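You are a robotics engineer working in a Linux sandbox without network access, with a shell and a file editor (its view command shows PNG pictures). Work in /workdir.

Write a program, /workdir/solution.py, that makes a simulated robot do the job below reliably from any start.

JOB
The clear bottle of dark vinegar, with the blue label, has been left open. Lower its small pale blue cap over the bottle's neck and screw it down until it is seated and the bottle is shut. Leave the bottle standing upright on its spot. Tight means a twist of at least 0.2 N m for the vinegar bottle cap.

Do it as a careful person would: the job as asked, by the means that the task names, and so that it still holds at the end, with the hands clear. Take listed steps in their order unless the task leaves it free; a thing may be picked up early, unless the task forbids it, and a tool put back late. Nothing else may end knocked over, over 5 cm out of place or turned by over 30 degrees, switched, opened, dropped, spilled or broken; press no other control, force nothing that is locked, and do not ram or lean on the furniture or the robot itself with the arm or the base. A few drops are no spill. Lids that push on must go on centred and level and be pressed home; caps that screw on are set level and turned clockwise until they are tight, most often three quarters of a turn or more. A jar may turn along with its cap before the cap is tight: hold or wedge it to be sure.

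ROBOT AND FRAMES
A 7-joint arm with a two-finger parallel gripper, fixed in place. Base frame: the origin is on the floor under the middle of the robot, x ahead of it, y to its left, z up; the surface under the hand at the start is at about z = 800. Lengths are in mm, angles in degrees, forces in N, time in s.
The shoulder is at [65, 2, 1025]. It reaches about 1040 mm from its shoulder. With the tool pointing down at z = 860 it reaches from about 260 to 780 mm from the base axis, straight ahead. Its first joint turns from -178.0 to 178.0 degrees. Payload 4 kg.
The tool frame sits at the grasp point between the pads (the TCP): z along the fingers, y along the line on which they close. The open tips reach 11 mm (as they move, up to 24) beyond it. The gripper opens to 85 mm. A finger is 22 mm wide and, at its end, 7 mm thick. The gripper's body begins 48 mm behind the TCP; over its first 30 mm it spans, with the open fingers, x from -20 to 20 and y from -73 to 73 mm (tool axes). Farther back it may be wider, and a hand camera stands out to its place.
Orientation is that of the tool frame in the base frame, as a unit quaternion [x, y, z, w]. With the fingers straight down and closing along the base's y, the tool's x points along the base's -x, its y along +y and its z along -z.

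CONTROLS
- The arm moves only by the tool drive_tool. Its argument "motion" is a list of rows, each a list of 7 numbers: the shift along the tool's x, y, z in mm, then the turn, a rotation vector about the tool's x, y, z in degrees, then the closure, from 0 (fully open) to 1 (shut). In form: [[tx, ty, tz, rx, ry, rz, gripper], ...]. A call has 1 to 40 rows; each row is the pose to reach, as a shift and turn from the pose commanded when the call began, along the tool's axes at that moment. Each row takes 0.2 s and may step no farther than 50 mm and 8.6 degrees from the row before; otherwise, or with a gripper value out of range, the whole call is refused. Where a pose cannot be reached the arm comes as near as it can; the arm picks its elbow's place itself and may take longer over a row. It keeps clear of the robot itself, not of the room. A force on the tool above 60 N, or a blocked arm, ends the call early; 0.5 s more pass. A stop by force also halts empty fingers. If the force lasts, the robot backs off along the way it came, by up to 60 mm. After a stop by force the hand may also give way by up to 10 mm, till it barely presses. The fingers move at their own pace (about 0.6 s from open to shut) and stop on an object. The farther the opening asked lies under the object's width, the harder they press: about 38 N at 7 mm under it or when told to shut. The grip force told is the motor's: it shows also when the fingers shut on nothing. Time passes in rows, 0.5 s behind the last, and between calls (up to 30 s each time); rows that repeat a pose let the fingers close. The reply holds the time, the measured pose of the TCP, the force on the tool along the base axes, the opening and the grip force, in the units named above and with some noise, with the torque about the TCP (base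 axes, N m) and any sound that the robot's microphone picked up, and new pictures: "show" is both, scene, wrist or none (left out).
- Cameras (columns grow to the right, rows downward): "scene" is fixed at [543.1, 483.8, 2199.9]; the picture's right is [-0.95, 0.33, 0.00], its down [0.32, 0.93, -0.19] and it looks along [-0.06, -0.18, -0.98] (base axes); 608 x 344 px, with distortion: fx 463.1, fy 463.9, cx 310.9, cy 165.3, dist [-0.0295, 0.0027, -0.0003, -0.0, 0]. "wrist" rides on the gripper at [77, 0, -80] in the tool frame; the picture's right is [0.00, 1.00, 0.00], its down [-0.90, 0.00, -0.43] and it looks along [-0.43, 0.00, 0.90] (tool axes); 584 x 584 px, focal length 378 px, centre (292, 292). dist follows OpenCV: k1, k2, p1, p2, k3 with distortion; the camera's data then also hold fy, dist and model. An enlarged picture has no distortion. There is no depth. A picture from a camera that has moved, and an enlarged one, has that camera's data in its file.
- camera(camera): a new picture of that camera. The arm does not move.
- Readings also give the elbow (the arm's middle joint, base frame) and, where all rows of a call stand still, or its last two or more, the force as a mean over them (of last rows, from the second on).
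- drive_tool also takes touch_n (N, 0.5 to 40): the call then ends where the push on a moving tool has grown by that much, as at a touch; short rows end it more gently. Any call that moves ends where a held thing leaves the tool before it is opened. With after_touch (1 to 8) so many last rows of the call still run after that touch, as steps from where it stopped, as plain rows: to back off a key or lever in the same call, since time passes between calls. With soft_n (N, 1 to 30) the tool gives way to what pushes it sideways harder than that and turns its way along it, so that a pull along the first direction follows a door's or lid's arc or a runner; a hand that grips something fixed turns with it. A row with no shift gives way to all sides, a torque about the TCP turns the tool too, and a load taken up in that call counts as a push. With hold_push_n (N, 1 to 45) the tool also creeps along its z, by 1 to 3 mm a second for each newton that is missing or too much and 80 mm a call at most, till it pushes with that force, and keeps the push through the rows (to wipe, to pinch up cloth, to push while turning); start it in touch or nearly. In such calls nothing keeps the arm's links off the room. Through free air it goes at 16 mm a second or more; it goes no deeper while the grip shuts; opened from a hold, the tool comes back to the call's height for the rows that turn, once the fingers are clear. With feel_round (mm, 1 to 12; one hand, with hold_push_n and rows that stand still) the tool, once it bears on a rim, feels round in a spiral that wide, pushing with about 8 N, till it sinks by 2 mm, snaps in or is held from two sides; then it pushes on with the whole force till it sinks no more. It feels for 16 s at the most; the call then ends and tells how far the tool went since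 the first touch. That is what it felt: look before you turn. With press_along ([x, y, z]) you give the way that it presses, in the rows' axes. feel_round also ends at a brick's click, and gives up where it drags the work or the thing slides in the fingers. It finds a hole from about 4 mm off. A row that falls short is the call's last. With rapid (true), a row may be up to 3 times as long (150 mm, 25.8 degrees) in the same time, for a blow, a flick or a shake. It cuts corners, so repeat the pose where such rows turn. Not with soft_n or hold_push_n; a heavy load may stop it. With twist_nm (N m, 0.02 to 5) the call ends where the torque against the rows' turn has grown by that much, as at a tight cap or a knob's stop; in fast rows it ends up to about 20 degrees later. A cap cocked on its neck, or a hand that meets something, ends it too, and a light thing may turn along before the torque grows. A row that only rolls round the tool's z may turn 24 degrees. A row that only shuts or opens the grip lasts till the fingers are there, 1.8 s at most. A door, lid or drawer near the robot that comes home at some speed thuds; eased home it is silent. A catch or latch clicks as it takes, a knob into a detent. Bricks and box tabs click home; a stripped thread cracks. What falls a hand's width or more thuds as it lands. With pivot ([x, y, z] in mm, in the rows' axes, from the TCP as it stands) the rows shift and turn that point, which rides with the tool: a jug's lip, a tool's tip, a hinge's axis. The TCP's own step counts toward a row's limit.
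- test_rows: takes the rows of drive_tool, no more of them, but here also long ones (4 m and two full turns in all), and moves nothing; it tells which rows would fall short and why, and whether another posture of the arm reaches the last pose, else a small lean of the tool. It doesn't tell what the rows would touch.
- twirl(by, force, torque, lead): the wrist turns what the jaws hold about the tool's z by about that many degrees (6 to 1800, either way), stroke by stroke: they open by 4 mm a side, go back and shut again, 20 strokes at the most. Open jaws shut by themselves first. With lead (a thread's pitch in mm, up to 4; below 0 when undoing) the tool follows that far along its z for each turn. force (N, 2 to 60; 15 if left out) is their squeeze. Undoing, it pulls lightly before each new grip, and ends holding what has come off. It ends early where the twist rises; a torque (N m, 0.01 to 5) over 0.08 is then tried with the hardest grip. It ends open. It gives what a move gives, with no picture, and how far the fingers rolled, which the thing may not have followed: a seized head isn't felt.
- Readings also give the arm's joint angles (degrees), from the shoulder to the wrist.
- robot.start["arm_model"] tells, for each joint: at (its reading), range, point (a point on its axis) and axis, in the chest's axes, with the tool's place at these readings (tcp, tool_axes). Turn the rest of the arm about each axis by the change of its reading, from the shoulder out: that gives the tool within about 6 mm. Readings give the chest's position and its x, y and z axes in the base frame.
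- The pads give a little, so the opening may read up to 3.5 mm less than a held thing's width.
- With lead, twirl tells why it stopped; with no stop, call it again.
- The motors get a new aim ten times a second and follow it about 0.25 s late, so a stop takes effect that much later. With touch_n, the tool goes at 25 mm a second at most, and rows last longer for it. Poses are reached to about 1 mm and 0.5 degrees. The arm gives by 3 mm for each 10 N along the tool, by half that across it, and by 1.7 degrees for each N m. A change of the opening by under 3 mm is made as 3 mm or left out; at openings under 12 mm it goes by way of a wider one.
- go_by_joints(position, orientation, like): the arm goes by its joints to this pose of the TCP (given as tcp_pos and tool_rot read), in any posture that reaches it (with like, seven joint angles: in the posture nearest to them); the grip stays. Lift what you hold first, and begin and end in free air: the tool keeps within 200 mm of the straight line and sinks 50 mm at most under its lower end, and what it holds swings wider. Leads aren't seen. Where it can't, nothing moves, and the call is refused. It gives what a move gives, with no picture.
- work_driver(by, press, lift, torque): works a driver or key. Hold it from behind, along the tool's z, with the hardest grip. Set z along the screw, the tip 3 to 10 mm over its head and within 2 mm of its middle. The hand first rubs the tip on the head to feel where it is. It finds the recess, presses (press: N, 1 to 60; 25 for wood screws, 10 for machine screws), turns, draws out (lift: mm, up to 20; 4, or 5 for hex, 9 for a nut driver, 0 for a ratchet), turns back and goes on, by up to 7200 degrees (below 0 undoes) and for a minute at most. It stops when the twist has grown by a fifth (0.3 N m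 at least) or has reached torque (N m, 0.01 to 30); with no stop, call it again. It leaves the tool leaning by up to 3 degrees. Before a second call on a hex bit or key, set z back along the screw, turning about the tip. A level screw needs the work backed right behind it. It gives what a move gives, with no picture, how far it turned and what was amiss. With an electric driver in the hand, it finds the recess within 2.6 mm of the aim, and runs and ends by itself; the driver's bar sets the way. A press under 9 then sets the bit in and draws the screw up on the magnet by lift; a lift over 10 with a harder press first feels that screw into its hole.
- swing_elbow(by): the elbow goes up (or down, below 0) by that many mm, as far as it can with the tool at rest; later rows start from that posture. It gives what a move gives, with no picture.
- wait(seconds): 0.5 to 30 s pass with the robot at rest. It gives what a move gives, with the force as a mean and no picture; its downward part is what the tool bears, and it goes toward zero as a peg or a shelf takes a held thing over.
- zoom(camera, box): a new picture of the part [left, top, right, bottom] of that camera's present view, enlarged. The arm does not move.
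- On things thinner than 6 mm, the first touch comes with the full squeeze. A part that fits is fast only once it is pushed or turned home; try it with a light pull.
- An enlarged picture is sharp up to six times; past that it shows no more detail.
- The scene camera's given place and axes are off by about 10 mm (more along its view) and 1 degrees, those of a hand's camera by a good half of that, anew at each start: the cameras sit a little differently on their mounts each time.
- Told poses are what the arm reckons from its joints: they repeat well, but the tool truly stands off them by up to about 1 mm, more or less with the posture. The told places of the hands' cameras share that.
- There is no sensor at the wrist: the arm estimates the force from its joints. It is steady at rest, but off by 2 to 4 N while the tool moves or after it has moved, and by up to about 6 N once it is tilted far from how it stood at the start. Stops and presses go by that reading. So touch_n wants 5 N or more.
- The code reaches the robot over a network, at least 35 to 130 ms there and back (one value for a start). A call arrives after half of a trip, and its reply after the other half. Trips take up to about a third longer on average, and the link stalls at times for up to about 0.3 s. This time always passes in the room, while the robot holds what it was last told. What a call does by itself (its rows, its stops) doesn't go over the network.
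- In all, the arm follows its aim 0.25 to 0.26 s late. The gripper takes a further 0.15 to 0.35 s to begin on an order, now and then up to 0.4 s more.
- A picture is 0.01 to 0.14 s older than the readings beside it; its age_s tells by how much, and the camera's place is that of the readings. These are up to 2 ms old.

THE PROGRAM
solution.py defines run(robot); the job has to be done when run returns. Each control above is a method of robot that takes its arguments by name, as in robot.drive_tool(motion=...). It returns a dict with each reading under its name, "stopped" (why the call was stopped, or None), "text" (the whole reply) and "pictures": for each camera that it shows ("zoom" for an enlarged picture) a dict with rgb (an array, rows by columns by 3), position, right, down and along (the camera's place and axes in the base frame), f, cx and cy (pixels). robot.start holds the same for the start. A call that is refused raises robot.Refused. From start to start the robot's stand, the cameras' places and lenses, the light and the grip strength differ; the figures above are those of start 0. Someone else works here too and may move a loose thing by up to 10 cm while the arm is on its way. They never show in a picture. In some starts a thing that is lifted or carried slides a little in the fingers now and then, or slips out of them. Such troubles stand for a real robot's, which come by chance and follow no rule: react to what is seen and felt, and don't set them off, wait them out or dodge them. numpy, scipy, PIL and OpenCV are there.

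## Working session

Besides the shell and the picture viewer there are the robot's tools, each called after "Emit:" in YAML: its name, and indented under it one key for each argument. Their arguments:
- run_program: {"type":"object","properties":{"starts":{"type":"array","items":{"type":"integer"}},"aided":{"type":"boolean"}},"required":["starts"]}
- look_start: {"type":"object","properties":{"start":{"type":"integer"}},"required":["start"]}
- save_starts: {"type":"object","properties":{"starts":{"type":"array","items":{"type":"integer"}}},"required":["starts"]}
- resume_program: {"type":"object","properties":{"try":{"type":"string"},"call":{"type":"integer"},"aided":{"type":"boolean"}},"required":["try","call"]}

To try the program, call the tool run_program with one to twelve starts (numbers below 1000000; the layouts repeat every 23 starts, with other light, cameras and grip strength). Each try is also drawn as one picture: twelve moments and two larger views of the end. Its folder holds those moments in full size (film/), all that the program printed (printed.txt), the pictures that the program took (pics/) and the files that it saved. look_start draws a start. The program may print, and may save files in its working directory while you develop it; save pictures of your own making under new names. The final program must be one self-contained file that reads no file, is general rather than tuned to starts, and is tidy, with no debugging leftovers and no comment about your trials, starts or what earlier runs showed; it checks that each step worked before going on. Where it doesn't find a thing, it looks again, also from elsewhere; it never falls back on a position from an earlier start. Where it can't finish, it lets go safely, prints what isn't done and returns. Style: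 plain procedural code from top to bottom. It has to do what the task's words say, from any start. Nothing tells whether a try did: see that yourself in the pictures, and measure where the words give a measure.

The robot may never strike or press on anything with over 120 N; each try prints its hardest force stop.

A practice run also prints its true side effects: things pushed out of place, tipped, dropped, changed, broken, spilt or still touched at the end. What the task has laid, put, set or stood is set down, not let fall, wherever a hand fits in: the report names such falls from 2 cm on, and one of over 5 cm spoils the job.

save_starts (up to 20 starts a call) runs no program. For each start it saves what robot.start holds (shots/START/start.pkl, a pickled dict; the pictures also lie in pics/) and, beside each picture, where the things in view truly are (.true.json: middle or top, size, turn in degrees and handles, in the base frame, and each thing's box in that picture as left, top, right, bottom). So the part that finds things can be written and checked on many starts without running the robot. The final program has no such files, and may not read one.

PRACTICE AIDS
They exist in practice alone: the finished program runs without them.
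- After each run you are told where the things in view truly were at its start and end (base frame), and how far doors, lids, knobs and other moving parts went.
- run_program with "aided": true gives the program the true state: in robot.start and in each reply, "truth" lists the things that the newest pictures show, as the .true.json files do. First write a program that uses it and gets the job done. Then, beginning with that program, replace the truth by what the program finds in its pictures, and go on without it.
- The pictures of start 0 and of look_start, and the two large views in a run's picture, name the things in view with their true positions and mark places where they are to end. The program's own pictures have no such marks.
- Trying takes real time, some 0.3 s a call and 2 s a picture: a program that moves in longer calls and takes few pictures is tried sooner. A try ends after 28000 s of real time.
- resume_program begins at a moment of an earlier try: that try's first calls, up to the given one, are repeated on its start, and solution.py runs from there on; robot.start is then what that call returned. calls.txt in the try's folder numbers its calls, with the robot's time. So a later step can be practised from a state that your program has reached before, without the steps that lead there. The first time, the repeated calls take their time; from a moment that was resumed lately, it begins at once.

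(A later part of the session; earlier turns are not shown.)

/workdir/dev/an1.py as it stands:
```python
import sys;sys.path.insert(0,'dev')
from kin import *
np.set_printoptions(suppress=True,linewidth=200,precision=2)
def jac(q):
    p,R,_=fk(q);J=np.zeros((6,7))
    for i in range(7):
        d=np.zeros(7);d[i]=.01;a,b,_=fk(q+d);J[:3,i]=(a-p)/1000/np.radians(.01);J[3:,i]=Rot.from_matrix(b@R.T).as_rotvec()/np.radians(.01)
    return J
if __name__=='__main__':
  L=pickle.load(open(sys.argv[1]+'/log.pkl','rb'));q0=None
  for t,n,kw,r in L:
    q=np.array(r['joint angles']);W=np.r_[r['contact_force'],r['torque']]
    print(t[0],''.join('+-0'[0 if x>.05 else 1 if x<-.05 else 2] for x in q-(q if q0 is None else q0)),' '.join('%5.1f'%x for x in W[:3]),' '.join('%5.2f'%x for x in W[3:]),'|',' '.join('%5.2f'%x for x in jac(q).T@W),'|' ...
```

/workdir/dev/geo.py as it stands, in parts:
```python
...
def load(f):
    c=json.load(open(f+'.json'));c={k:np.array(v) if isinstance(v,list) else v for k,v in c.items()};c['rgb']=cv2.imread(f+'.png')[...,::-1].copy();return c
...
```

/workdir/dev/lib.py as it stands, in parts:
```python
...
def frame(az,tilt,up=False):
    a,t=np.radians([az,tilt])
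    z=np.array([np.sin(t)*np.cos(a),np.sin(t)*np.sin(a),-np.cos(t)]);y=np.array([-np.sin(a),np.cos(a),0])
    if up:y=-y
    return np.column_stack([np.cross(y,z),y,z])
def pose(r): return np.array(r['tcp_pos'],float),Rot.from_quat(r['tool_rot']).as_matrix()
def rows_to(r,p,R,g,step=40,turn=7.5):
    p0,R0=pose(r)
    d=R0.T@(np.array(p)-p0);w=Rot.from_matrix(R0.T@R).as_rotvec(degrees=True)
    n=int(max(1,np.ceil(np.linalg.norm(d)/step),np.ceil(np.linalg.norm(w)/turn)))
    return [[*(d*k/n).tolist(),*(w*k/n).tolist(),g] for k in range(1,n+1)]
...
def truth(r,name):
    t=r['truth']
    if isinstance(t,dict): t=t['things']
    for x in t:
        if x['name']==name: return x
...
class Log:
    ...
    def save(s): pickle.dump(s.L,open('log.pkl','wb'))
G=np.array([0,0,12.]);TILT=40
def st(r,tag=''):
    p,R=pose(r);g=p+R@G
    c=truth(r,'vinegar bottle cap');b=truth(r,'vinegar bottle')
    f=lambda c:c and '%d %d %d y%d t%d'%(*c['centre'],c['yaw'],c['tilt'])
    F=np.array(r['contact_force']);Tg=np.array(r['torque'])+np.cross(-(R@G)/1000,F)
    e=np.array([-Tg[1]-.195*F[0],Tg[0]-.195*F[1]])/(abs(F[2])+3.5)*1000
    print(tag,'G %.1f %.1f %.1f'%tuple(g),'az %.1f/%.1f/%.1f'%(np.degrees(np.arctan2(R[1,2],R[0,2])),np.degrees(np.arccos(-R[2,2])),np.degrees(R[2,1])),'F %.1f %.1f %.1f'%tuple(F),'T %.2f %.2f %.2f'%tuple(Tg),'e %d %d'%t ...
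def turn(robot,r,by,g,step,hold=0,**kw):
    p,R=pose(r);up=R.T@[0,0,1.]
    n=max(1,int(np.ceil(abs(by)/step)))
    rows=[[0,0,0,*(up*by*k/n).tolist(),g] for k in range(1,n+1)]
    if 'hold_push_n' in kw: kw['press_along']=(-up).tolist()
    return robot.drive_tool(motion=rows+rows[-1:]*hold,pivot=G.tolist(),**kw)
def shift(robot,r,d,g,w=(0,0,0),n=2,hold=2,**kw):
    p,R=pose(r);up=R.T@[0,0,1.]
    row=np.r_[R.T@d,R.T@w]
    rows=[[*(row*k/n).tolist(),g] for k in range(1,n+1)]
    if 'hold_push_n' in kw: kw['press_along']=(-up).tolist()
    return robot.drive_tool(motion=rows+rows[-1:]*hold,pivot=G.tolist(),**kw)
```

```bash
cd /workdir; tail -2 runs/007_start2/calls.txt; ls runs/008_start2; python3 dev/an1.py runs/008_start2
```

```text
119 182.4 s drive_tool
120 184.2 s drive_tool
calls.txt
film
film.png
log.pkl
pics
printed.txt
solution.pyTraceback (most recent call last):
  File "/workdir/dev/an1.py", line 13, in <module>
    print(t[0],''.join('+-0'[0 if x>.05 else 1 if x<-.05 else 2] for x in q-(q if q0 is None else q0)),' '.join('%5.1f'%x for x in W[:3]),' '.join('%5.2f'%x for x in W[3:]),'|',' '.join('%5.2f'%x for x in jac(q).T@W),'|',*r['tcp_pos'] if t!='free' else '');q0=q
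          ~^^^
IndexError: string index out of range
```

```bash
cd /workdir; sed -i 's/print(t\[0\]/print(t[:1]/' dev/an1.py; python3 dev/an1.py runs/008_start2
```

```text
 0000000  -1.0  -0.7   0.1  0.02 -0.05 -0.14 |  0.07 -0.14 -0.04  0.26 -0.02  0.20 -0.09 | 586.9 582.0 1041.6
f -+---++  -0.4  -0.2  -0.6  0.07  0.02 -0.11 |  0.02  0.43 -0.04  0.39 -0.06  0.16 -0.12 |
f -+---++  -0.2  -0.3   0.2 -0.07  0.05 -0.08 | -0.12 -0.08  0.09  0.09  0.02  0.09 -0.07 |
f -+---++  -0.2  -0.5  -0.8  0.11 -0.09  0.01 | -0.14  0.48  0.14  0.38  0.12  0.10  0.04 |
f -+---++  -0.8  -0.4   0.0  0.11 -0.06 -0.11 |  0.14 -0.13 -0.14  0.12 -0.09  0.10 -0.06 |
f -+---++  -0.4   0.5   0.0 -0.14 -0.02 -0.03 |  0.47  0.07 -0.20  0.09 -0.03  0.09  0.00 |
f -+---++  -1.2  -0.6  -0.1  0.07 -0.05 -0.13 |  0.25 -0.03 -0.17  0.29 -0.07  0.26 -0.07 |
f +-+++--  -1.3   0.0   0.4 -0.13 -0.05 -0.25 |  0.50 -0.29 -0.28  0.14 -0.12  0.20 -0.15 |
f +-+++--  -0.3   0.3  -0.6  0.01  0.06 -0.17 |  0.16  0.50 -0.07  0.33 -0.08  0.08 -0.17 |
f +-+++--  -1.5  -0.1   0.1 -0.06 -0.07 -0.28 |  0.54 -0.11 -0.32  0.27 -0.13  0.24 -0.16 |
f +-+++--  -0.4  -0.7  -0.5  0.11  0.05 -0.10 | -0.24  0.34  0.11  0.43 -0.02  0.18 -0.13 |
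f +-+++--  -0.3  -1.0   0.0  0.11 -0.03 -0.10 | -0.45 -0.12  0.28  0.19  0.05  0.06 -0.09 |
f +-+++--  -0.3   0.1   0.0 -0.05 -0.01 -0.11 |  0.12  0.03 -0.06  0.07 -0.03  0.05 -0.06 |
f -+---++   0.4   0.3   0.6 -0.15  0.11 -0.04 | -0.11 -0.28  0.09 -0.25 -0.01 -0.07 -0.05 |
f -+---++  -1.6   0.0  -0.1 -0.07 -0.18 -0.24 |  0.69 -0.03 -0.37  0.29 -0.06  0.22 -0.06 |
f -+---++  -1.9  -0.2   0.7 -0.06 -0.13 -0.26 |  0.74 -0.63 -0.49  0.05 -0.18  0.23 -0.11 |
f -+---++  -0.2  -0.8  -1.5  0.20 -0.07 -0.10 | -0.41  0.97  0.34  0.70  0.18  0.13 -0.06 |
f -+---++  -1.3  -0.4  -0.9  0.04 -0.08 -0.24 |  0.30  0.58 -0.07  0.66  0.02  0.30 -0.14 |
f -+---++  -0.1   0.9   0.0 -0.18 -0.02 -0.07 |  0.47  0.09 -0.14 -0.00 -0.03 -0.04 -0.04 |
f +-+++--  -1.0   0.3  -1.0 -0.01 -0.12 -0.19 |  0.55  0.67 -0.16  0.54  0.02  0.18 -0.07 |
f +-+++--  -0.7   0.1  -0.2 -0.10 -0.11 -0.14 |  0.32  0.12 -0.08  0.20  0.05  0.11 -0.03 |
f +-+++--  -0.9   0.4  -0.2 -0.09 -0.14 -0.12 |  0.61  0.10 -0.29  0.17 -0.02  0.11  0.01 |
f +-+++--  -0.2  -0.2  -0.2  0.05 -0.01 -0.09 | -0.08  0.11  0.05  0.14 -0.02  0.03 -0.08 |
f +-+++--   0.4   0.0   0.5 -0.09  0.11 -0.09 | -0.32 -0.25  0.21 -0.17 -0.01 -0.08 -0.11 |
f +-+++--   0.2  -0.1   0.3  0.03  0.03 -0.19 | -0.36 -0.24  0.24 -0.13 -0.05 -0.13 -0.17 |
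f -+---++  -0.7  -0.3  -1.1  0.17 -0.09 -0.19 |  0.06  0.67 -0.00  0.55 -0.02  0.13 -0.12 |
s +000000  -0.9  -0.2  -0.9  0.15 -0.10 -0.21 |  0.21  0.51 -0.11  0.49 -0.06  0.13 -0.13 | 589.2 581.0 1041.3
s -+0-0+0  -0.6  -0.2  -0.1  0.08  0.00 -0.16 |  0.08  0.02 -0.10  0.16 -0.11  0.07 -0.14 | 590.5 580.7 1041.5
s 0000000  -0.7  -0.1  -0.2  0.07  0.00 -0.17 |  0.18  0.10 -0.15  0.22 -0.12  0.11 -0.14 | 590.4 580.8 1041.5
s -+0-0+0  -1.7   0.5   0.3 -0.06 -0.11 -0.27 |  0.98 -0.30 -0.62  0.08 -0.25  0.18 -0.13 | 592.0 581.1 1041.4
s +-0+--0  -0.7   0.5   1.1 -0.12  0.00 -0.17 |  0.50 -0.78 -0.37 -0.39 -0.22 -0.04 -0.11 | 590.8 581.0 1041.4
s 0000000  -0.7   0.5   1.2 -0.14  0.00 -0.18 |  0.49 -0.85 -0.36 -0.43 -0.22 -0.05 -0.11 | 590.8 581.0 1041.4
s +-0++-0   0.2   0.7   0.9 -0.11  0.10 -0.13 |  0.12 -0.54 -0.14 -0.45 -0.19 -0.18 -0.14 | 589.1 581.1 1041.4
s 0000000   0.2   0.8   0.9 -0.12  0.10 -0.13 |  0.18 -0.54 -0.17 -0.46 -0.20 -0.18 -0.14 | 589.1 581.1 1041.3
s +00000-   0.4  -0.7   0.9  0.04  0.13 -0.10 | -0.70 -0.63  0.33 -0.31 -0.05 -0.13 -0.16 | 588.5 581.7 1041.6
s 0++-0+-  -0.4  -0.6   1.1  0.00  0.03 -0.17 | -0.25 -0.85  0.07 -0.31 -0.10 -0.05 -0.15 | 589.0 582.7 1041.5
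s 0000000  -0.2  -0.5   1.3 -0.02  0.06 -0.16 | -0.31 -0.96  0.09 -0.43 -0.12 -0.10 -0.16 | 589.0 582.7 1041.6
s +++-0+-   0.6  -0.2   0.7 -0.04  0.18 -0.10 | -0.56 -0.38  0.27 -0.26 -0.06 -0.13 -0.18 | 589.0 583.9 1041.2
s ---+0-+  -0.4  -0.4   0.5  0.03  0.08 -0.20 | -0.18 -0.36  0.03 -0.04 -0.13  0.02 -0.21 | 588.1 583.1 1041.3
s -+0000+  -0.7  -0.7   0.6  0.02  0.06 -0.21 | -0.17 -0.45  0.02  0.02 -0.11  0.10 -0.20 | 589.0 582.7 1041.2
s 0-0+0-+  -1.5  -0.5   0.3 -0.02 -0.05 -0.29 |  0.32 -0.28 -0.22  0.24 -0.12  0.24 -0.19 | 588.2 582.0 1041.5
s -0-0-0+  -1.3   0.5  -0.3 -0.09 -0.04 -0.31 |  0.71  0.25 -0.40  0.36 -0.16  0.21 -0.20 | 589.2 581.1 1041.2
s 0000000  -1.5   0.5  -0.6 -0.07 -0.09 -0.33 |  0.81  0.43 -0.43  0.49 -0.14  0.25 -0.18 | 589.2 581.1 1041.3
s 00+-++-  -2.0  -0.2  -0.8  0.01 -0.15 -0.34 |  0.72  0.47 -0.37  0.72 -0.09  0.38 -0.17 | 589.2 581.2 1042.5
s 0-000+-  -1.8   0.5  -0.7 -0.08 -0.13 -0.35 |  0.96  0.48 -0.50  0.58 -0.14  0.31 -0.17 | 588.8 581.1 1043.3
s +00-0+0  -1.2   0.7  -0.1 -0.14 -0.04 -0.30 |  0.77  0.13 -0.42  0.24 -0.17  0.16 -0.18 | 588.9 581.0 1043.8
s -00+0-+  -0.4   1.0   0.4 -0.23  0.05 -0.23 |  0.53 -0.12 -0.29 -0.10 -0.15  0.00 -0.16 | 588.7 581.4 1043.0
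s 0000000  -0.5   0.8   0.2 -0.19  0.04 -0.23 |  0.48 -0.00 -0.26  0.02 -0.13  0.05 -0.16 | 588.7 581.4 1043.1
s 0+0+--0  -0.3   0.6  -0.1 -0.14  0.07 -0.20 |  0.29  0.22 -0.14  0.15 -0.09  0.07 -0.17 | 588.9 581.2 1041.7
s 00-+0-+  -0.8   0.7   0.0 -0.17  0.01 -0.24 |  0.60  0.11 -0.32  0.16 -0.13  0.13 -0.16 | 588.8 581.3 1040.7
w 0000000  -0.9   0.8   0.1 -0.18 -0.01 -0.26 |  0.69  0.03 -0.38  0.11 -0.15  0.11 -0.16 | 588.8 581.3 1040.8
w 0000000  -0.7   0.8   0.0 -0.18  0.02 -0.25 |  0.58  0.13 -0.31  0.14 -0.13  0.10 -0.17 | 588.8 581.3 1040.8
w 0000000  -0.8   0.6   0.0 -0.16  0.01 -0.26 |  0.52  0.11 -0.28  0.17 -0.12  0.12 -0.17 | 588.8 581.3 1040.8
w 0000000  -0.8   0.5  -0.1 -0.14  0.00 -0.24 |  0.49  0.16 -0.25  0.22 -0.10  0.14 -0.16 | 588.8 581.3 1040.8
w 0000000  -0.9   0.7   0.1 -0.18  0.00 -0.26 |  0.63  0.03 -0.35  0.13 -0.14  0.13 -0.16 | 588.8 581.3 1040.8
w 0000000  -0.8   0.8   0.2 -0.20  0.02 -0.27 |  0.62 -0.01 -0.34  0.07 -0.16  0.10 -0.18 | 588.8 581.3 1040.8
```

```bash
cd /workdir; cat dev/lib.py > solution.py; cat >> solution.py <<'E'
def goto(robot,r,g,az,grip):
    R=frame(az,TILT)
    for i in range(2): r=robot.drive_tool(motion=rows_to(r,g-R@G,R,grip,turn=5))
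    return r
def run(robot):
    robot=Log(robot);r=robot.start
    c=np.array(truth(r,'vinegar bottle cap')['centre'])
    r=goto(robot,r,c+[0,0,6],75,.47);st(r,'open ')
    r=robot.drive_tool(motion=[[0,0,0,0,0,0,1]]);st(r,'grip ')
    for F in (10,20,30,40,45,45):
        r=shift(robot,r,[0,0,0],1,n=5,hold=10,hold_push_n=F);st(r,'press')
    print(r['text'])
    for i in range(5):
        r=turn(robot,r,-4,1,1,hold=3,hold_push_n=45);st(r,'turn ')
    for F in (30,15,3):
        r=shift(robot,r,[0,0,0],1,n=5,hold=10,hold_push_n=F);st(r,'relax')
    r=robot.drive_tool(motion=[[0,0,0,0,0,0,.47]],show='wrist');st(r,'open ')
    robot.save()
E
```

```text
(no output)
```

Emit:
resume_program:
  try: "007_start2"
  call: 120
  aided: true

```text
start 2: the program ran to its end; ended at 237 s after 18 calls; force stops 0; side effects: vinegar/cap is still touched; picture: runs/009_start2/film.png
truly, at the start (base frame, mm): vinegar bottle middle [593.0, 584.0, 899.0], turned -31.0 degrees; glass wok lid middle [225.0, 338.0, 839.0], turned -45.0 degrees; bamboo chopping board middle [395.0, 247.0, 809.0], turned -45.0 degrees; vinegar bottle cap middle [417.0, 177.0, 831.0], turned -45.0 degrees; scrap of leek skin middle [295.0, 116.0, 801.0], turned -40.0 degrees; small rice bowl middle [478.0, 409.0, 828.0], turned -65.0 degrees; piece of raw pork middle [480.0, 412.0, 824.0]; leek middle [513.0, 281.0, 829.0], turned -45.0 degrees
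truly, at the end (base frame, mm): vinegar bottle middle [586.0, 590.0, 899.0], turned -82.0 degrees; vinegar bottle cap middle [585.0, 591.0, 990.0], turned -3.0 degrees; salt jar lid middle [519.0, 628.0, 896.0], turned to -0.0 degrees (shut 0.0, open 85.0); oil jug lid middle [459.0, 683.0, 962.0], turned to -0.0 degrees (shut 0.0, open 85.0); glass salt jar middle [507.0, 627.0, 845.0], turned -174.0 degrees; glass oil jug middle [449.0, 679.0, 877.0], turned -160.0 degrees; large soup bowl middle [624.0, 449.0, 855.0], turned 105.0 degrees; white china plate middle [626.0, 451.0, 823.0], turned -41.0 degrees; white china plate middle [628.0, 452.0, 817.0], turned 55.0 degrees; steel plate middle [630.0, 454.0, 812.0], turned -45.0 degrees; sugar jar lid middle [396.0, 757.0, 896.0], turned to -0.0 degrees (shut 0.0, open 85.0); piece of raw pork middle [480.0, 412.0, 824.0]; small rice bowl middle [478.0, 409.0, 828.0], turned -65.0 degrees; glass sugar jar middle [385.0, 755.0, 845.0], turned -167.0 degrees; dish soap pump middle [337.0, 807.0, 1042.0], slid to -0.0 (shut 0.0, open 16.0); leek middle [513.0, 281.0, 829.0], turned -45.0 degrees
truly, parts that move: salt jar lid turns from 0 (shut) to 85 (open) degrees: -0 at the start, -0 to 0.1 on the way, -0 at the end; oil jug lid turns from 0 (shut) to 85 (open) degrees: -0 at the start, -0 to -0 on the way, -0 at the end; sugar jar lid turns from 0 (shut) to 85 (open) degrees: -0 at the start, -0 to -0 on the way, -0 at the end; dish soap pump slides from 0 (shut) to 16 (open) mm: -0 at the start, -0 to -0 on the way, -0 at the end
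 589 900 y-59 t1 rel 81.0 
press G 597.3 595.9 991.4 az 73.7/46.7/-1.3 F -3.2 -2.6 3.7 T -0.15 0.12 -0.18 e 69 49 stopped in row 15: the arm was blocked;  | c 598 596 991 y22 t3 | b 596 592 900 y-60 t3 rel 82.0 
press G 596.3 599.4 986.0 az 73.9/49.7/-1.6 F -1.8 -2.7 2.7 T 0.03 0.12 -0.06 e 36 89 stopped in row 15: the arm was blocked ( | c 596 598 991 y22 t3 | b 595 593 900 y-60 t3 rel 82.0 
clock: 210.9
tcp_pos: [593.8, 590.6, 993.8]
tool_rot: [-0.558, 0.715, 0.246, 0.34]
contact_force: [-1.8, -2.7, 2.7]
mean force: [-9.74, -8.51, 32.92]
torque: [0.03, 0.13, -0.05]
opening: 36.0
gripper_force: 35.7
joint angles: [30.7, 47.3, -14.8, 66.3, -34.8, 30.1, -116.2]
elbow: [328.0, 152.2, 1310.9]
joints allow a turn about the tool's z of: [70.0, -350.0]
chest position: [-0.1, -0.0, 1024.8]
chest axes: [[1.0, 0.0, 0.0001], [0.0, 1.0, 0.0001], [-0.0001, -0.0001, 1.0]]
stops so far: 5
stopped in row 15: the arm was blocked (hand on something outside); the commanded pose is now the measured one
turn  G 594.5 600.8 985.8 az 70.4/51.9/-1.8 F -1.5 -3.2 4.0 T -0.08 0.29 0.01 e 0 72 stopped in row 7: the arm was blocked (h | c 594 599 991 y17 t3 | b 593 594 900 y-64 t3 rel 81.0 
turn  G 593.1 602.6 985.8 az 66.5/54.3/-2.0 F -2.3 -2.7 4.3 T -0.11 0.29 -0.10 e 20 53 stopped in row 7: the arm was blocked (h | c 592 600 991 y12 t3 | b 592 595 900 y-69 t3 rel 81.0 
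turn  G 591.9 603.9 985.8 az 62.5/56.5/-2.2 F -3.0 -3.4 4.1 T 0.10 0.04 -0.08 e 71 99 stopped in row 7: the arm was blocked; t | c 591 602 991 y7 t4 | b 590 596 900 y-73 t4 rel 80.0 
turn  G 591.5 605.0 985.6 az 58.6/59.1/-2.4 F -1.7 -4.1 4.8 T 0.12 0.24 -0.04 e 11 111 stopped in row 7: the arm was blocked; t | c 590 603 991 y2 t4 | b 589 597 900 y-77 t4 rel 79.0 
turn  G 590.8 606.8 985.6 az 54.8/61.8/-2.4 F -3.0 -3.9 5.4 T 0.07 0.25 -0.15 e 38 92 stopped in row 7: the arm was blocked; t | c 589 604 991 y-3 t4 | b 588 598 900 y-82 t4 rel 79.0 
relax G 590.4 607.7 985.7 az 54.6/63.6/-2.7 F -7.4 -9.1 31.1 T -0.04 0.54 -0.15 e 25 50  | c 589 605 991 y-5 t4 | b 588 598 900 y-83 t4 rel 78.0 
relax G 590.4 607.9 985.7 az 54.8/63.2/-2.5 F -5.0 -6.6 15.3 T 0.43 0.17 -0.22 e 42 91  | c 589 605 991 y-5 t5 | b 588 598 900 y-84 t4 rel 79.0 
relax G 590.5 608.2 985.8 az 54.7/62.0/-2.5 F -3.2 -3.6 3.7 T 0.30 0.04 -0.24 e 80 138  | c 589 606 991 y-5 t5 | b 587 598 901 y-83 t5 rel 78.0 
open  G 590.4 608.3 985.5 az 54.7/62.1/-2.5 F 1.0 -1.3 -0.1 T 0.13 0.11 -0.12 e -86 106  | c 585 591 990 y-3 t1 | b 586 590 899 y-82 t1 rel 79.0
```

```bash
cd /workdir; head -8 runs/009_start2/printed.txt; python3 - <<'E'
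import pickle
for t,n,kw,r in pickle.load(open('runs/009_start2/log.pkl','rb')): print(r['clock'],r.get('mean force'),r['stopped'])
E
```

```text
open  G 593.6 587.2 996.0 az 74.8/40.0/-0.2 F -0.7 0.5 0.6 T -0.08 0.01 -0.18 e 29 -43  | c 593 587 990 y23 t0 | b 593 587 899 y-59 t0 rel 82.0 
grip  G 593.5 587.1 995.7 az 74.9/40.0/-0.0 F -0.2 0.2 0.7 T -0.08 0.08 -0.09 e -9 -27  | c 594 587 990 y23 t0 | b 594 587 899 y-59 t0 rel 82.0 
press G 593.3 587.1 995.8 az 75.2/40.4/0.2 F -1.2 -1.0 10.0 T -0.23 0.39 -0.06 e -11 -2  | c 593 587 990 y23 t0 | b 593 587 899 y-59 t0 rel 82.0 
press G 593.7 587.9 995.8 az 75.1/41.3/-0.0 F -3.8 -2.7 19.5 T -0.08 0.36 -0.07 e 16 19  | c 594 588 990 y23 t0 | b 594 588 899 y-59 t0 rel 82.0 
press G 594.2 588.8 996.1 az 74.5/42.0/-0.5 F -4.4 -3.8 30.0 T -0.23 0.38 -0.08 e 14 15  | c 595 589 990 y22 t1 | b 594 588 899 y-59 t1 rel 81.0 
press G 595.9 590.7 995.4 az 74.0/43.1/-0.9 F -1.8 -1.3 1.9 T 0.01 0.02 -0.15 e 61 48 stopped in row 15: the arm was blocked;  | c 596 591 990 y22 t1 | b 595 589 900 y-59 t1 rel 81.0 
press G 597.3 595.9 991.4 az 73.7/46.7/-1.3 F -3.2 -2.6 3.7 T -0.15 0.12 -0.18 e 69 49 stopped in row 15: the arm was blocked;  | c 598 596 991 y22 t3 | b 596 592 900 y-60 t3 rel 82.0 
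press G 596.3 599.4 986.0 az 73.9/49.7/-1.6 F -1.8 -2.7 2.7 T 0.03 0.12 -0.06 e 36 89 stopped in row 15: the arm was blocked ( | c 596 598 991 y22 t3 | b 595 593 900 y-60 t3 rel 82.0 
185.9 None None
186.6 None None
188.0 [-0.22, 0.24, 0.8] None
191.6 [-1.27, -1.12, 8.74] None
195.1 [-3.21, -2.67, 18.38] None
198.7 [-4.39, -3.78, 28.66] None
202.8 [-5.4, -4.56, 38.48] stopped in row 15: the arm was blocked; the commanded pose is now the measured one
206.8 [-5.11, -3.96, 31.9] stopped in row 15: the arm was blocked; the commanded pose is now the measured one
210.9 [-9.74, -8.51, 32.92] stopped in row 15: the arm was blocked (hand on something outside); the commanded pose is now the measured one
213.4 [-11.25, -12.52, 34.01] stopped in row 7: the arm was blocked (hand on something outside); the commanded pose is now the measured one
215.8 [-10.81, -10.94, 34.54] stopped in row 7: the arm was blocked (hand on something outside); the commanded pose is now the measured one
218.3 [-10.21, -11.44, 34.13] stopped in row 7: the arm was blocked; the commanded pose is now the measured one
220.8 [-9.08, -11.58, 35.45] stopped in row 7: the arm was blocked; the commanded pose is now the measured one
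223.2 [-8.59, -11.33, 36.13] stopped in row 7: the arm was blocked; the commanded pose is now the measured one
226.8 [-6.02, -8.16, 25.71] None
230.4 [-5.27, -6.83, 17.09] None
234.0 [-3.96, -4.77, 4.98] None
236.6 [0.78, -1.42, 0.41] None
```

```bash
cd /workdir; cat >> dev/lib.py <<'E'
def goto(robot,r,g,az,grip):
    R=frame(az,TILT)
    for i in range(2): r=robot.drive_tool(motion=rows_to(r,g-R@G,R,grip,turn=5))
    return r
E
cat dev/lib.py > solution.py; cat >> solution.py <<'E'
def run(robot):
    robot=Log(robot);r=robot.start
    c=np.array(truth(r,'vinegar bottle cap')['centre'])
    for az in (58,70,85):
        robot.tag='go'
        r=goto(robot,r,c+[0,0,6],az,.47)
        r=robot.drive_tool(motion=[[0,0,0,0,0,0,1]])
        p,R=pose(r);g0=p+R@G;R0=R
        robot.tag='load%d'%az
        r=robot.wait(seconds=.5)
        for dz in (4,4,4,4,4,4,0,0,-6,-6,-6,-6):
            p,R=pose(r);d=g0-(p+R@G);d[2]=-dz
            r=shift(robot,r,d,1,w=Rot.from_matrix(R0@R.T).as_rotvec(degrees=True),hold=3)
            if dz==0: st(r,'press')
        robot.tag='go'
        r=robot.drive_tool(motion=[[0,0,0,0,0,0,.47]]);st(r,'open ')
    robot.save()
E
```

```text
(no output)
```

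Emit:
resume_program:
  try: "007_start2"
  call: 120
  aided: true

```text
start 2: the program ran to its end; ended at 261 s after 51 calls; force stops 0; side effects: none; picture: runs/010_start2/film.png
truly, at the start (base frame, mm): vinegar bottle middle [593.0, 584.0, 899.0], turned -31.0 degrees; glass wok lid middle [225.0, 338.0, 839.0], turned -45.0 degrees; bamboo chopping board middle [395.0, 247.0, 809.0], turned -45.0 degrees; vinegar bottle cap middle [417.0, 177.0, 831.0], turned -45.0 degrees; scrap of leek skin middle [295.0, 116.0, 801.0], turned -40.0 degrees; small rice bowl middle [478.0, 409.0, 828.0], turned -65.0 degrees; piece of raw pork middle [480.0, 412.0, 824.0]; leek middle [513.0, 281.0, 829.0], turned -45.0 degrees
truly, at the end (base frame, mm): vinegar bottle middle [596.0, 582.0, 899.0], turned -60.0 degrees; vinegar bottle cap middle [596.0, 582.0, 990.0], turned 22.0 degrees; salt jar lid middle [523.0, 624.0, 896.0], turned to -0.0 degrees (shut 0.0, open 85.0); oil jug lid middle [461.0, 682.0, 962.0], turned to -0.0 degrees (shut 0.0, open 85.0); glass salt jar middle [512.0, 624.0, 845.0], turned -179.0 degrees; large soup bowl middle [624.0, 449.0, 855.0], turned 105.0 degrees; glass oil jug middle [451.0, 678.0, 877.0], turned -160.0 degrees; white china plate middle [626.0, 451.0, 823.0], turned -41.0 degrees; white china plate middle [628.0, 452.0, 817.0], turned 55.0 degrees; steel plate middle [630.0, 454.0, 812.0], turned -45.0 degrees; piece of raw pork middle [480.0, 412.0, 824.0]; small rice bowl middle [478.0, 409.0, 828.0], turned -65.0 degrees; sugar jar lid middle [396.0, 757.0, 896.0], turned to -0.0 degrees (shut 0.0, open 85.0); glass sugar jar middle [385.0, 755.0, 845.0], turned -167.0 degrees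; dish soap pump middle [337.0, 807.0, 1042.0], slid to -0.0 (shut 0.0, open 16.0); leek middle [513.0, 281.0, 829.0], turned -45.0 degrees
truly, parts that move: salt jar lid turns from 0 (shut) to 85 (open) degrees: -0 at the start, -0 to -0 on the way, -0 at the end; oil jug lid turns from 0 (shut) to 85 (open) degrees: -0 at the start, -0 to -0 on the way, -0 at the end; sugar jar lid turns from 0 (shut) to 85 (open) degrees: -0 at the start, -0 to -0 on the way, -0 at the end; dish soap pump slides from 0 (shut) to 16 (open) mm: -0 at the start, -0 to -0 on the way, -0 at the end
press G 593.0 587.4 996.3 az 58.0/40.6/-0.1 F -0.9 -2.4 19.9 T -0.16 -0.25 -0.07 e 18 13  | c 593 588 990 y21 t0 | b 593 588 899 y-60 t0 rel 81.0 
press G 592.9 587.3 996.2 az 58.1/40.3/-0.0 F -1.0 -2.3 19.9 T -0.27 -0.19 -0.08 e 16 7  | c 593 588 990 y21 t0 | b 593 588 899 y-60 t0 rel 81.0 
open  G 589.5 586.4 995.3 az 59.1/39.5/0.8 F -0.4 0.0 0.3 T -0.02 -0.05 -0.11 e 34 -5  | c 591 586 990 y22 t0 | b 591 586 899 y-60 t0 rel 82.0 
press G 593.7 586.7 995.2 az 69.9/40.1/-0.1 F -1.3 -0.5 18.6 T 0.05 -0.32 -0.23 e 26 6  | c 593 585 990 y22 t1 | b 593 585 899 y-59 t0 rel 81.0 
press G 592.7 586.9 995.2 az 69.9/39.7/-0.1 F -1.6 -0.6 18.7 T 0.17 -0.27 -0.24 e 26 12  | c 593 585 990 y22 t0 | b 592 585 899 y-59 t0 rel 81.0 
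open  G 591.0 586.5 995.6 az 70.9/39.0/0.8 F -0.8 0.3 -0.4 T 0.05 0.01 -0.25 e 37 -2  | c 590 584 990 y23 t0 | b 590 584 899 y-59 t0 rel 82.0 
press G 592.0 587.3 996.0 az 85.0/40.2/-0.1 F -6.9 1.1 20.7 T 0.22 0.48 -0.19 e 35 0  | c 592 586 990 y22 t0 | b 591 585 899 y-60 t0 rel 82.0 
press G 592.8 587.4 995.9 az 85.0/39.5/-0.0 F -6.2 1.8 19.3 T 0.28 0.42 -0.13 e 34 -3  | c 593 586 990 y22 t1 | b 592 585 899 y-60 t1 rel 82.0 
open  G 595.3 585.0 995.9 az 84.3/39.2/-0.7 F -0.8 -0.1 -0.8 T -0.02 -0.05 -0.16 e 47 0  | c 596 582 990 y22 t0 | b 596 582 899 y-60 t0 rel 82.0
```

```bash
cd /workdir; cat > dev/an2.py <<'E'
import sys;sys.path.insert(0,'dev')
from an1 import *
L=pickle.load(open(sys.argv[1]+'/log.pkl','rb'))
A=[];b=[];rows=[]
for t,n,kw,r in L:
    if not t.startswith('load'): continue
    p,R=pose(r);W=np.r_[r['contact_force'],r['torque']]
    if n=='wait': pc,Rc=p,R;continue
    row=np.array(kw['motion'][-1]);g=pc+Rc@G+Rc@row[:3];Rc=Rc@Rot.from_rotvec(row[3:6],degrees=True).as_matrix();pc=g-Rc@G
    dx=np.r_[(p-pc)/1000,Rot.from_matrix(R@Rc.T).as_rotvec()]
    J=jac(np.array(r['joint angles']));W=W-[-.6,0,0,0,0,-.13];tau=J.T@W
    S=np.r_[1000,1000,1000,200,200,200]
    A.append(S[:,None]*J*tau);b.append(S*dx);rows.append((t,W,dx,r['stopped']))
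A7=np.vstack(A);b=np.concatenate(b)
for grp in ([[0,1,2,3],[4,5,6]],[[0,2],[1],[3],[4,6],[5]],[[i] for i in range(7)]):
    X=np.column_stack([A7[:,g].sum(1) for g in grp]);c=np.linalg.lstsq(X,b,rcond=None)[0];res=(b-X@c).reshape(-1,6)
    print(grp,1/c,res.std(0))
for (t,W,dx,s),e in list(zip(rows,res))[::3]: print(t,W[:3].round(1),(dx[:3]*1000).round(1),np.degrees(dx[3:]).round(1),e.round(1),s)
E
python3 dev/an2.py runs/010_start2
```

```text
[[0, 1, 2, 3], [4, 5, 6]] [ 759.35 1342.34] [1.07 1.25 0.97 1.27 2.02 0.95]
[[0, 2], [1], [3], [4, 6], [5]] [ 9826.77   533.67 -1554.66   174.8    211.23] [0.47 0.42 0.84 0.97 1.11 0.83]
[[0], [1], [2], [3], [4], [5], [6]] [-1004.47   543.59   451.79 -1913.45   393.73   213.89    39.42] [0.48 0.56 0.87 0.9  0.77 0.79]
load58 [-0.1 -1.8  4.2] [ 0.3 -0.2  3.9] [ 0.1 -0.2  0.1] [-0.1 -0.2 -0.6 -0.4  0.5  0.1] None
load58 [-0.7 -2.7 13.7] [ 2.  -0.2 15.8] [ 0.4 -1.  -0.1] [ 0.1 -0.6  0.  -1.6  1.1 -0.6] None
load58 [-0.3 -2.4 19.9] [ 3.3  0.2 23.5] [ 1.1 -1.9  0.1] [ 0.2 -0.7  0.3 -1.1 -0.2  0.6] None
load58 [3.2 0.  8.7] [ 3.4  0.3 11.4] [ 0.7 -1.5 -0.1] [ 0.4  0.   0.3  0.6 -0.4 -1.1] None
load70 [-1.4 -1.   2.9] [-0.2  0.4  3.9] [ 0.  -0.   0.1] [ 0.1  0.1  0.7 -0.6  0.4  0.1] None
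load70 [-1.2  0.4 13.3] [ 0.7  0.6 15.9] [ 1.  -0.7  0. ] [ 0.5 -1.1  1.  -0.1  0.2  0.6] None
load70 [-0.7 -0.5 18.6] [ 1.8  1.9 23.4] [ 1.7 -1.6  0.1] [ 0.9 -0.6  1.7  1.  -0.6  0.8] None
load70 [0.3 0.5 9.8] [ 1.8  1.4 11.4] [ 0.9 -0.8  0.6] [ 0.9 -0.1 -0.4  0.4  0.1  2.3] None
load85 [-2.6  0.5  4.3] [-0.4  0.3  4.1] [0.1 0.1 0. ] [ 0.9 -0.4 -0.7 -1.1 -0.3  0.5] None
load85 [-4.6 -1.  14.3] [-3.1  2.3 15.8] [1.1 0.5 0.3] [ 0.6 -0.7 -0.1 -0.3  1.3  1.8] None
load85 [-6.3  1.1 20.7] [-3.6  4.3 23.5] [2.5 0.  0.2] [ 0.7 -0.3 -0.6  2.1  0.6  1.5] None
load85 [-3.4  3.3  9.5] [-2.   3.4 11.5] [ 1.1  0.4 -0.1] [-0.1  1.2 -0.2  0.3  1.2  0.6] None
```

```bash
cd /workdir; cat dev/lib.py > solution.py; cat >> solution.py <<'E'
def foot(r):
    p,R=pose(r);F=np.array(r['contact_force']);Tg=np.array(r['torque'])+np.cross(-(R@G)/1000,F)
    return np.array([-Tg[1]-.195*F[0],Tg[0]-.195*F[1],Tg[2]]),F
def run(robot):
    robot=Log(robot);r=robot.start
    c=np.array(truth(r,'vinegar bottle cap')['centre'])
    ms=[]
    for az in (62,68,74,80,84):
        r=goto(robot,r,c+[0,0,6],az,.47);ms.append(foot(r)[0])
    m0=np.mean(ms,0);print(np.round(ms,2))
    r=robot.drive_tool(motion=[[0,0,0,0,0,0,1]]);st(r,'grip ')
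    def step(r,Ft,by):
        m,F=foot(r);m=m-m0
        p,R=pose(r)
        d=np.r_[np.clip(-m[:2]*2.5,-1.5,1.5),np.clip((F[2]-Ft)*.9,-6,6)]
        az=np.degrees(np.arctan2(R[1,2],R[0,2]))
        w=.7*Rot.from_matrix(frame(az,TILT)@R.T).as_rotvec(degrees=True)+[0,0,by]
        return shift(robot,r,d,1,w=w,hold=2)
    for i in range(8): r=step(r,23,0);st(r,'press') if i>4 else 0
    for i in range(12): r=step(r,23,-2);st(r,'turn ')
    for i in range(5): r=step(r,0,0)
    r=robot.drive_tool(motion=[[0,0,0,0,0,0,.47]]);st(r,'open ')
    robot.save()
E
```

```text
(no output)
```

Emit:
resume_program:
  try: "007_start2"
  call: 120
  aided: true

```text
start 2: the program ran to its end; ended at 230 s after 37 calls; force stops 0; side effects: none; picture: runs/011_start2/film.png
truly, at the start (base frame, mm): vinegar bottle middle [593.0, 584.0, 899.0], turned -31.0 degrees; glass wok lid middle [225.0, 338.0, 839.0], turned -45.0 degrees; bamboo chopping board middle [395.0, 247.0, 809.0], turned -45.0 degrees; vinegar bottle cap middle [417.0, 177.0, 831.0], turned -45.0 degrees; scrap of leek skin middle [295.0, 116.0, 801.0], turned -40.0 degrees; small rice bowl middle [478.0, 409.0, 828.0], turned -65.0 degrees; piece of raw pork middle [480.0, 412.0, 824.0]; leek middle [513.0, 281.0, 829.0], turned -45.0 degrees
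truly, at the end (base frame, mm): vinegar bottle middle [592.0, 589.0, 899.0], turned -82.0 degrees; vinegar bottle cap middle [592.0, 589.0, 990.0], turned -6.0 degrees; salt jar lid middle [523.0, 624.0, 896.0], turned to -0.0 degrees (shut 0.0, open 85.0); oil jug lid middle [461.0, 682.0, 962.0], turned to -0.0 degrees (shut 0.0, open 85.0); glass salt jar middle [512.0, 624.0, 845.0], turned -179.0 degrees; glass oil jug middle [451.0, 678.0, 877.0], turned -160.0 degrees; large soup bowl middle [624.0, 449.0, 855.0], turned 105.0 degrees; white china plate middle [626.0, 451.0, 823.0], turned -41.0 degrees; white china plate middle [628.0, 452.0, 817.0], turned 55.0 degrees; steel plate middle [630.0, 454.0, 812.0], turned -45.0 degrees; small rice bowl middle [478.0, 409.0, 828.0], turned -65.0 degrees; sugar jar lid middle [396.0, 757.0, 896.0], turned to -0.0 degrees (shut 0.0, open 85.0); glass sugar jar middle [385.0, 755.0, 845.0], turned -167.0 degrees; dish soap pump middle [337.0, 807.0, 1042.0], slid to -0.0 (shut 0.0, open 16.0); leek middle [513.0, 281.0, 829.0], turned -45.0 degrees; dish soap jug middle [309.0, 850.0, 925.0], turned -45.0 degrees
truly, parts that move: salt jar lid turns from 0 (shut) to 85 (open) degrees: -0 at the start, -0 to -0 on the way, -0 at the end; oil jug lid turns from 0 (shut) to 85 (open) degrees: -0 at the start, -0 to -0 on the way, -0 at the end; sugar jar lid turns from 0 (shut) to 85 (open) degrees: -0 at the start, -0 to -0 on the way, -0 at the end; dish soap pump slides from 0 (shut) to 16 (open) mm: -0 at the start, -0 to -0 on the way, -0 at the end
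04 -0.03]
 [ 0.22 -0.15 -0.07]
 [-0.01  0.15  0.01]]
grip  G 593.3 587.0 995.6 az 84.0/40.3/0.1 F -1.2 -0.6 0.2 T 0.01 -0.03 -0.07 e 71 35  | c 593 587 990 y23 t0 | b 593 587 899 y-59 t0 rel 82.0 
press G 593.0 587.0 995.4 az 83.1/40.2/-0.3 F -1.3 -1.2 22.5 T 0.33 0.25 0.09 e 0 21  | c 593 587 990 y22 t0 | b 593 587 899 y-60 t0 rel 82.0 
press G 593.1 586.9 995.4 az 83.3/40.2/-0.1 F -0.6 1.8 22.6 T 0.15 0.06 -0.04 e 1 -7  | c 593 587 990 y22 t0 | b 593 587 899 y-60 t0 rel 82.0 
press G 593.1 586.9 995.4 az 82.7/40.1/-0.5 F -0.4 2.1 23.7 T -0.01 0.05 0.18 e 1 -15  | c 593 587 990 y21 t0 | b 593 587 899 y-60 t0 rel 81.0 
turn  G 593.3 587.4 995.5 az 80.8/39.8/-0.5 F -1.6 0.2 23.3 T -0.05 -0.19 0.15 e 18 -3  | c 594 587 990 y19 t0 | b 593 587 899 y-61 t0 rel 80.0 
turn  G 593.7 587.5 995.5 az 78.0/39.7/-0.4 F -0.7 1.5 23.3 T -0.27 -0.40 0.02 e 19 -20  | c 594 587 990 y16 t0 | b 594 587 899 y-63 t0 rel 79.0 
turn  G 594.2 587.8 995.8 az 76.0/39.7/-0.2 F 1.5 0.5 22.6 T -0.30 -0.34 0.18 e 1 -15  | c 594 587 990 y13 t0 | b 594 588 899 y-64 t0 rel 77.0 
turn  G 594.2 588.1 995.8 az 73.6/39.8/-0.2 F 1.4 -0.9 21.6 T -0.01 -0.25 0.16 e 0 6  | c 594 588 990 y11 t0 | b 594 588 899 y-65 t0 rel 76.0 
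turn  G 594.5 588.2 995.7 az 72.1/39.9/0.0 F 0.5 -0.6 22.4 T -0.22 -0.36 0.10 e 10 -3  | c 594 588 990 y9 t0 | b 594 588 899 y-67 t0 rel 76.0 
turn  G 594.2 588.4 995.6 az 70.1/40.1/0.0 F 0.2 -1.2 24.1 T -0.29 -0.32 0.09 e 10 -2  | c 594 588 990 y7 t0 | b 594 588 899 y-69 t0 rel 76.0 
turn  G 594.0 588.8 995.5 az 67.6/40.0/-0.0 F 1.2 -1.8 23.6 T -0.20 -0.30 0.17 e 2 5  | c 594 589 990 y5 t0 | b 594 589 899 y-71 t0 rel 76.0 
turn  G 594.0 588.7 995.5 az 65.6/39.9/-0.2 F 1.7 -2.6 22.1 T -0.05 -0.16 0.26 e -6 17  | c 594 588 990 y3 t0 | b 594 588 899 y-73 t0 rel 76.0 
turn  G 594.6 588.2 995.5 az 63.5/40.0/0.0 F 1.2 0.2 22.9 T -0.36 -0.41 0.01 e 6 -15  | c 595 588 990 y0 t0 | b 594 588 899 y-75 t0 rel 75.0 
turn  G 594.9 588.0 995.5 az 61.2/39.9/-0.2 F 3.2 -1.1 23.3 T -0.37 -0.27 0.04 e -13 -5  | c 595 588 990 y-2 t0 | b 595 588 899 y-77 t0 rel 75.0 
turn  G 594.8 588.6 995.5 az 59.5/39.9/-0.0 F 0.2 -1.5 22.9 T -0.38 -0.39 -0.06 e 13 -3  | c 595 588 990 y-4 t0 | b 595 588 899 y-79 t0 rel 75.0 
turn  G 594.6 588.9 995.3 az 57.6/40.0/-0.0 F 1.6 -1.2 22.9 T -0.38 -0.29 -0.02 e 0 -5  | c 595 589 990 y-6 t0 | b 595 589 899 y-81 t0 rel 75.0 
open  G 590.2 590.6 993.7 az 59.1/39.4/1.3 F -0.7 -1.7 1.0 T 0.15 0.07 -0.14 e 15 106  | c 592 589 990 y-6 t0 | b 592 589 899 y-82 t0 rel 76.0
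```

```bash
cd /workdir; cat >> dev/lib.py <<'E'
class Arm:
    def __init__(s,robot): s.robot=robot;s.r=robot.start;s.sync()
    def sync(s): p,s.R=pose(s.r);s.g=p+s.R@G
    def drive(s,poses,grip,**kw):
        rows=[[*(s.R.T@(g-s.g)).tolist(),*Rot.from_matrix(s.R.T@R).as_rotvec(degrees=True).tolist(),grip] for g,R in poses]
        s.r=s.robot.drive_tool(motion=rows,pivot=G.tolist(),**kw)
        if s.r['stopped']: s.sync()
        else: s.g,s.R=poses[-1]
        return s.r
    def meas(s): p,R=pose(s.r);return p+R@G
def foot(r):
    p,R=pose(r);F=np.array(r['contact_force']);Tg=np.array(r['torque'])+np.cross(-(R@G)/1000,F)
    return np.array([-Tg[1]-.195*F[0],Tg[0]-.195*F[1],Tg[2]]),F
def loaded(g,az,N,lat=(0,0)):
    h=np.array([np.cos(np.radians(az)),np.sin(np.radians(az)),0])
    return g+np.r_[lat,0]+N*(-.18*h-[0,0,1.17]),frame(az,TILT-.115*N)
E
cat dev/lib.py > solution.py; cat >> solution.py <<'E'
def run(robot):
    robot=Log(robot);r=robot.start;A=Arm(robot)
    c=np.array(truth(r,'vinegar bottle cap')['centre'])+[0,0,6]
    for N in (30,38,46,54):
        for i in range(2):
            az0=np.degrees(np.arctan2(A.R[1,2],A.R[0,2]))
            r=A.drive([(c,frame(a,TILT)) for a in np.linspace(az0,80,7)[1:]],.47)
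            c=np.array(truth(r,'vinegar bottle cap')['centre'])+[0,0,6]
        r=A.drive([(A.g,A.R)],1);st(r,'grip ')
        g=A.g;lat=np.zeros(2);m0=np.array([.08,-.02,0])
        r=A.drive([loaded(g,80,n) for n in (5,10,15,20,20,20)],1);st(r,'press')
        for i in range(3):
            lat=lat+np.clip(-(foot(r)[0]-m0)[:2]*2,-1.5,1.5)
            r=A.drive([loaded(g,80,20,lat)]*3,1)
        st(r,'press');print(lat)
        P=[loaded(g,80,n,lat) for n in np.linspace(20,N,5)[1:]]+[loaded(g,a,N,lat) for a in np.linspace(80,64,9)]+[loaded(g,64,N,lat)]+[loaded(g,64,n,lat) for n in np.linspace(N,20,5)[1:]]+[loaded(g,64,20,lat)]*2
        r=A.drive(P,1);st(r,'N=%d '%N)
        if not r['stopped']: r=A.drive([loaded(g,64,n,lat*n/20) for n in (15,10,5,0,0)],1)
        r=A.drive([(A.g,A.R)],.47);st(r,'open ')
    robot.save()
E
```

```text
(no output)
```

Emit:
resume_program:
  try: "007_start2"
  call: 120
  aided: true

```text
start 2: the program ran to its end; ended at 255 s after 40 calls; force stops 0; side effects: none; picture: runs/012_start2/film.png
truly, at the start (base frame, mm): vinegar bottle middle [593.0, 584.0, 899.0], turned -31.0 degrees; glass wok lid middle [225.0, 338.0, 839.0], turned -45.0 degrees; bamboo chopping board middle [395.0, 247.0, 809.0], turned -45.0 degrees; vinegar bottle cap middle [417.0, 177.0, 831.0], turned -45.0 degrees; scrap of leek skin middle [295.0, 116.0, 801.0], turned -40.0 degrees; small rice bowl middle [478.0, 409.0, 828.0], turned -65.0 degrees; piece of raw pork middle [480.0, 412.0, 824.0]; leek middle [513.0, 281.0, 829.0], turned -45.0 degrees
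truly, at the end (base frame, mm): vinegar bottle middle [585.0, 588.0, 899.0], turned -109.0 degrees; vinegar bottle cap middle [585.0, 588.0, 990.0], turned -42.0 degrees; salt jar lid middle [520.0, 629.0, 896.0], turned to -0.0 degrees (shut 0.0, open 85.0); oil jug lid middle [460.0, 683.0, 962.0], turned to -0.0 degrees (shut 0.0, open 85.0); glass salt jar middle [508.0, 628.0, 845.0], turned -174.0 degrees; glass oil jug middle [449.0, 679.0, 877.0], turned -160.0 degrees; large soup bowl middle [624.0, 449.0, 855.0], turned 105.0 degrees; white china plate middle [626.0, 451.0, 823.0], turned -41.0 degrees; white china plate middle [628.0, 452.0, 817.0], turned 55.0 degrees; steel plate middle [630.0, 454.0, 812.0], turned -45.0 degrees; small rice bowl middle [478.0, 409.0, 828.0], turned -65.0 degrees; sugar jar lid middle [396.0, 757.0, 896.0], turned to -0.0 degrees (shut 0.0, open 85.0); glass sugar jar middle [385.0, 755.0, 845.0], turned -167.0 degrees; dish soap pump middle [337.0, 807.0, 1042.0], slid to -0.0 (shut 0.0, open 16.0); leek middle [513.0, 281.0, 829.0], turned -45.0 degrees; dish soap jug middle [309.0, 850.0, 925.0], turned -45.0 degrees
truly, parts that move: salt jar lid turns from 0 (shut) to 85 (open) degrees: -0 at the start, -0 to -0 on the way, -0 at the end; oil jug lid turns from 0 (shut) to 85 (open) degrees: -0 at the start, -0 to -0 on the way, -0 at the end; sugar jar lid turns from 0 (shut) to 85 (open) degrees: -0 at the start, -0 to -0 on the way, -0 at the end; dish soap pump slides from 0 (shut) to 16 (open) mm: -0 at the start, -0 to -0 on the way, -0 at the end
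 az 65.5/39.6/0.7 F -1.6 -1.9 18.0 T 0.05 -0.29 -0.19 e 27 19  | c 590 588 990 y7 t0 | b 590 588 899 y-70 t0 rel 77.0 
open  G 589.1 590.8 992.6 az 65.9/40.0/1.3 F -0.4 0.9 0.6 T -0.09 0.07 -0.14 e 2 -65  | c 589 588 990 y7 t0 | b 589 588 899 y-70 t0 rel 77.0 
grip  G 585.8 590.6 993.2 az 82.1/40.5/1.3 F 1.4 -0.6 2.1 T -0.11 -0.04 -0.07 e -40 1  | c 586 589 990 y6 t1 | b 588 589 899 y-70 t1 rel 76.0 
press G 587.5 589.2 992.2 az 80.6/40.3/0.3 F 1.3 0.1 20.6 T -0.06 -0.13 -0.20 e -5 -3  | c 587 588 990 y6 t1 | b 588 588 899 y-71 t1 rel 77.0 
press G 588.7 589.0 992.4 az 80.6/40.3/0.3 F 0.6 -0.9 20.1 T 0.13 -0.18 -0.20 e 2 13  | c 588 588 990 y6 t0 | b 589 588 899 y-71 t0 rel 77.0 
[ 0.98707431 -0.67006881]
N=38  G 587.9 588.3 992.0 az 64.9/39.6/0.3 F 2.7 0.2 19.9 T -0.27 -0.14 0.01 e -16 -13  | c 588 587 990 y-9 t0 | b 588 587 899 y-78 t0 rel 69.0 
open  G 584.7 590.3 991.8 az 66.1/40.0/1.4 F -0.8 -0.2 0.4 T -0.02 0.01 -0.21 e 36 4  | c 587 587 990 y-9 t0 | b 587 587 899 y-78 t0 rel 69.0 
grip  G 583.2 589.5 993.3 az 81.6/40.6/1.2 F 0.1 -0.6 1.5 T -0.14 -0.06 -0.33 e 7 -3  | c 583 589 990 y-9 t1 | b 585 588 900 y-78 t1 rel 69.0 
press G 585.4 588.1 992.5 az 81.0/40.0/0.6 F 2.1 0.3 21.1 T 0.09 0.03 -0.27 e -18 1  | c 585 588 990 y-9 t1 | b 586 587 899 y-78 t1 rel 69.0 
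press G 586.9 587.8 992.3 az 81.2/39.9/0.8 F 1.0 0.0 20.5 T 0.03 -0.03 -0.34 e -7 1  | c 587 587 990 y-10 t0 | b 587 587 899 y-79 t0 rel 69.0 
[2.39303678 0.04700804]
N=46  G 586.5 587.2 984.9 az 64.6/38.7/0.2 F 2.0 -0.9 15.1 T -0.32 -0.24 -0.01 e -7 -7  | c 586 587 990 y-25 t0 | b 586 587 899 y-92 t0 rel 67.0 
open  G 583.1 589.5 991.5 az 65.8/40.0/1.3 F 0.1 0.5 -0.1 T -0.08 0.07 -0.17 e -25 -50  | c 586 587 990 y-26 t0 | b 586 587 899 y-93 t0 rel 67.0 
grip  G 582.5 589.0 993.0 az 81.7/40.6/1.2 F 0.7 -0.7 2.9 T -0.23 -0.10 -0.22 e -5 -13  | c 582 588 990 y-26 t1 | b 584 587 899 y-93 t1 rel 67.0 
press G 583.9 588.2 992.6 az 80.7/40.3/0.5 F 2.0 0.2 22.0 T 0.01 0.08 -0.14 e -18 -1  | c 584 587 990 y-26 t1 | b 585 587 899 y-94 t1 rel 68.0 
press G 585.6 588.4 992.4 az 81.0/40.5/0.7 F 0.0 -1.3 20.5 T 0.20 0.09 -0.12 e -3 19  | c 586 587 990 y-27 t0 | b 586 587 899 y-94 t0 rel 67.0 
[ 2.94064002 -1.11264995]
N=54  G 584.7 587.1 984.8 az 65.0/38.5/0.5 F 0.7 0.2 14.1 T -0.49 -0.26 -0.11 e 6 -29  | c 584 586 990 y-41 t0 | b 584 586 899 y-108 t0 rel 67.0 
open  G 581.9 589.8 992.7 az 66.0/40.2/1.5 F -0.4 0.9 0.4 T -0.11 -0.00 -0.24 e 20 -73  | c 585 588 990 y-42 t0 | b 585 588 899 y-109 t0 rel 67.0
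```

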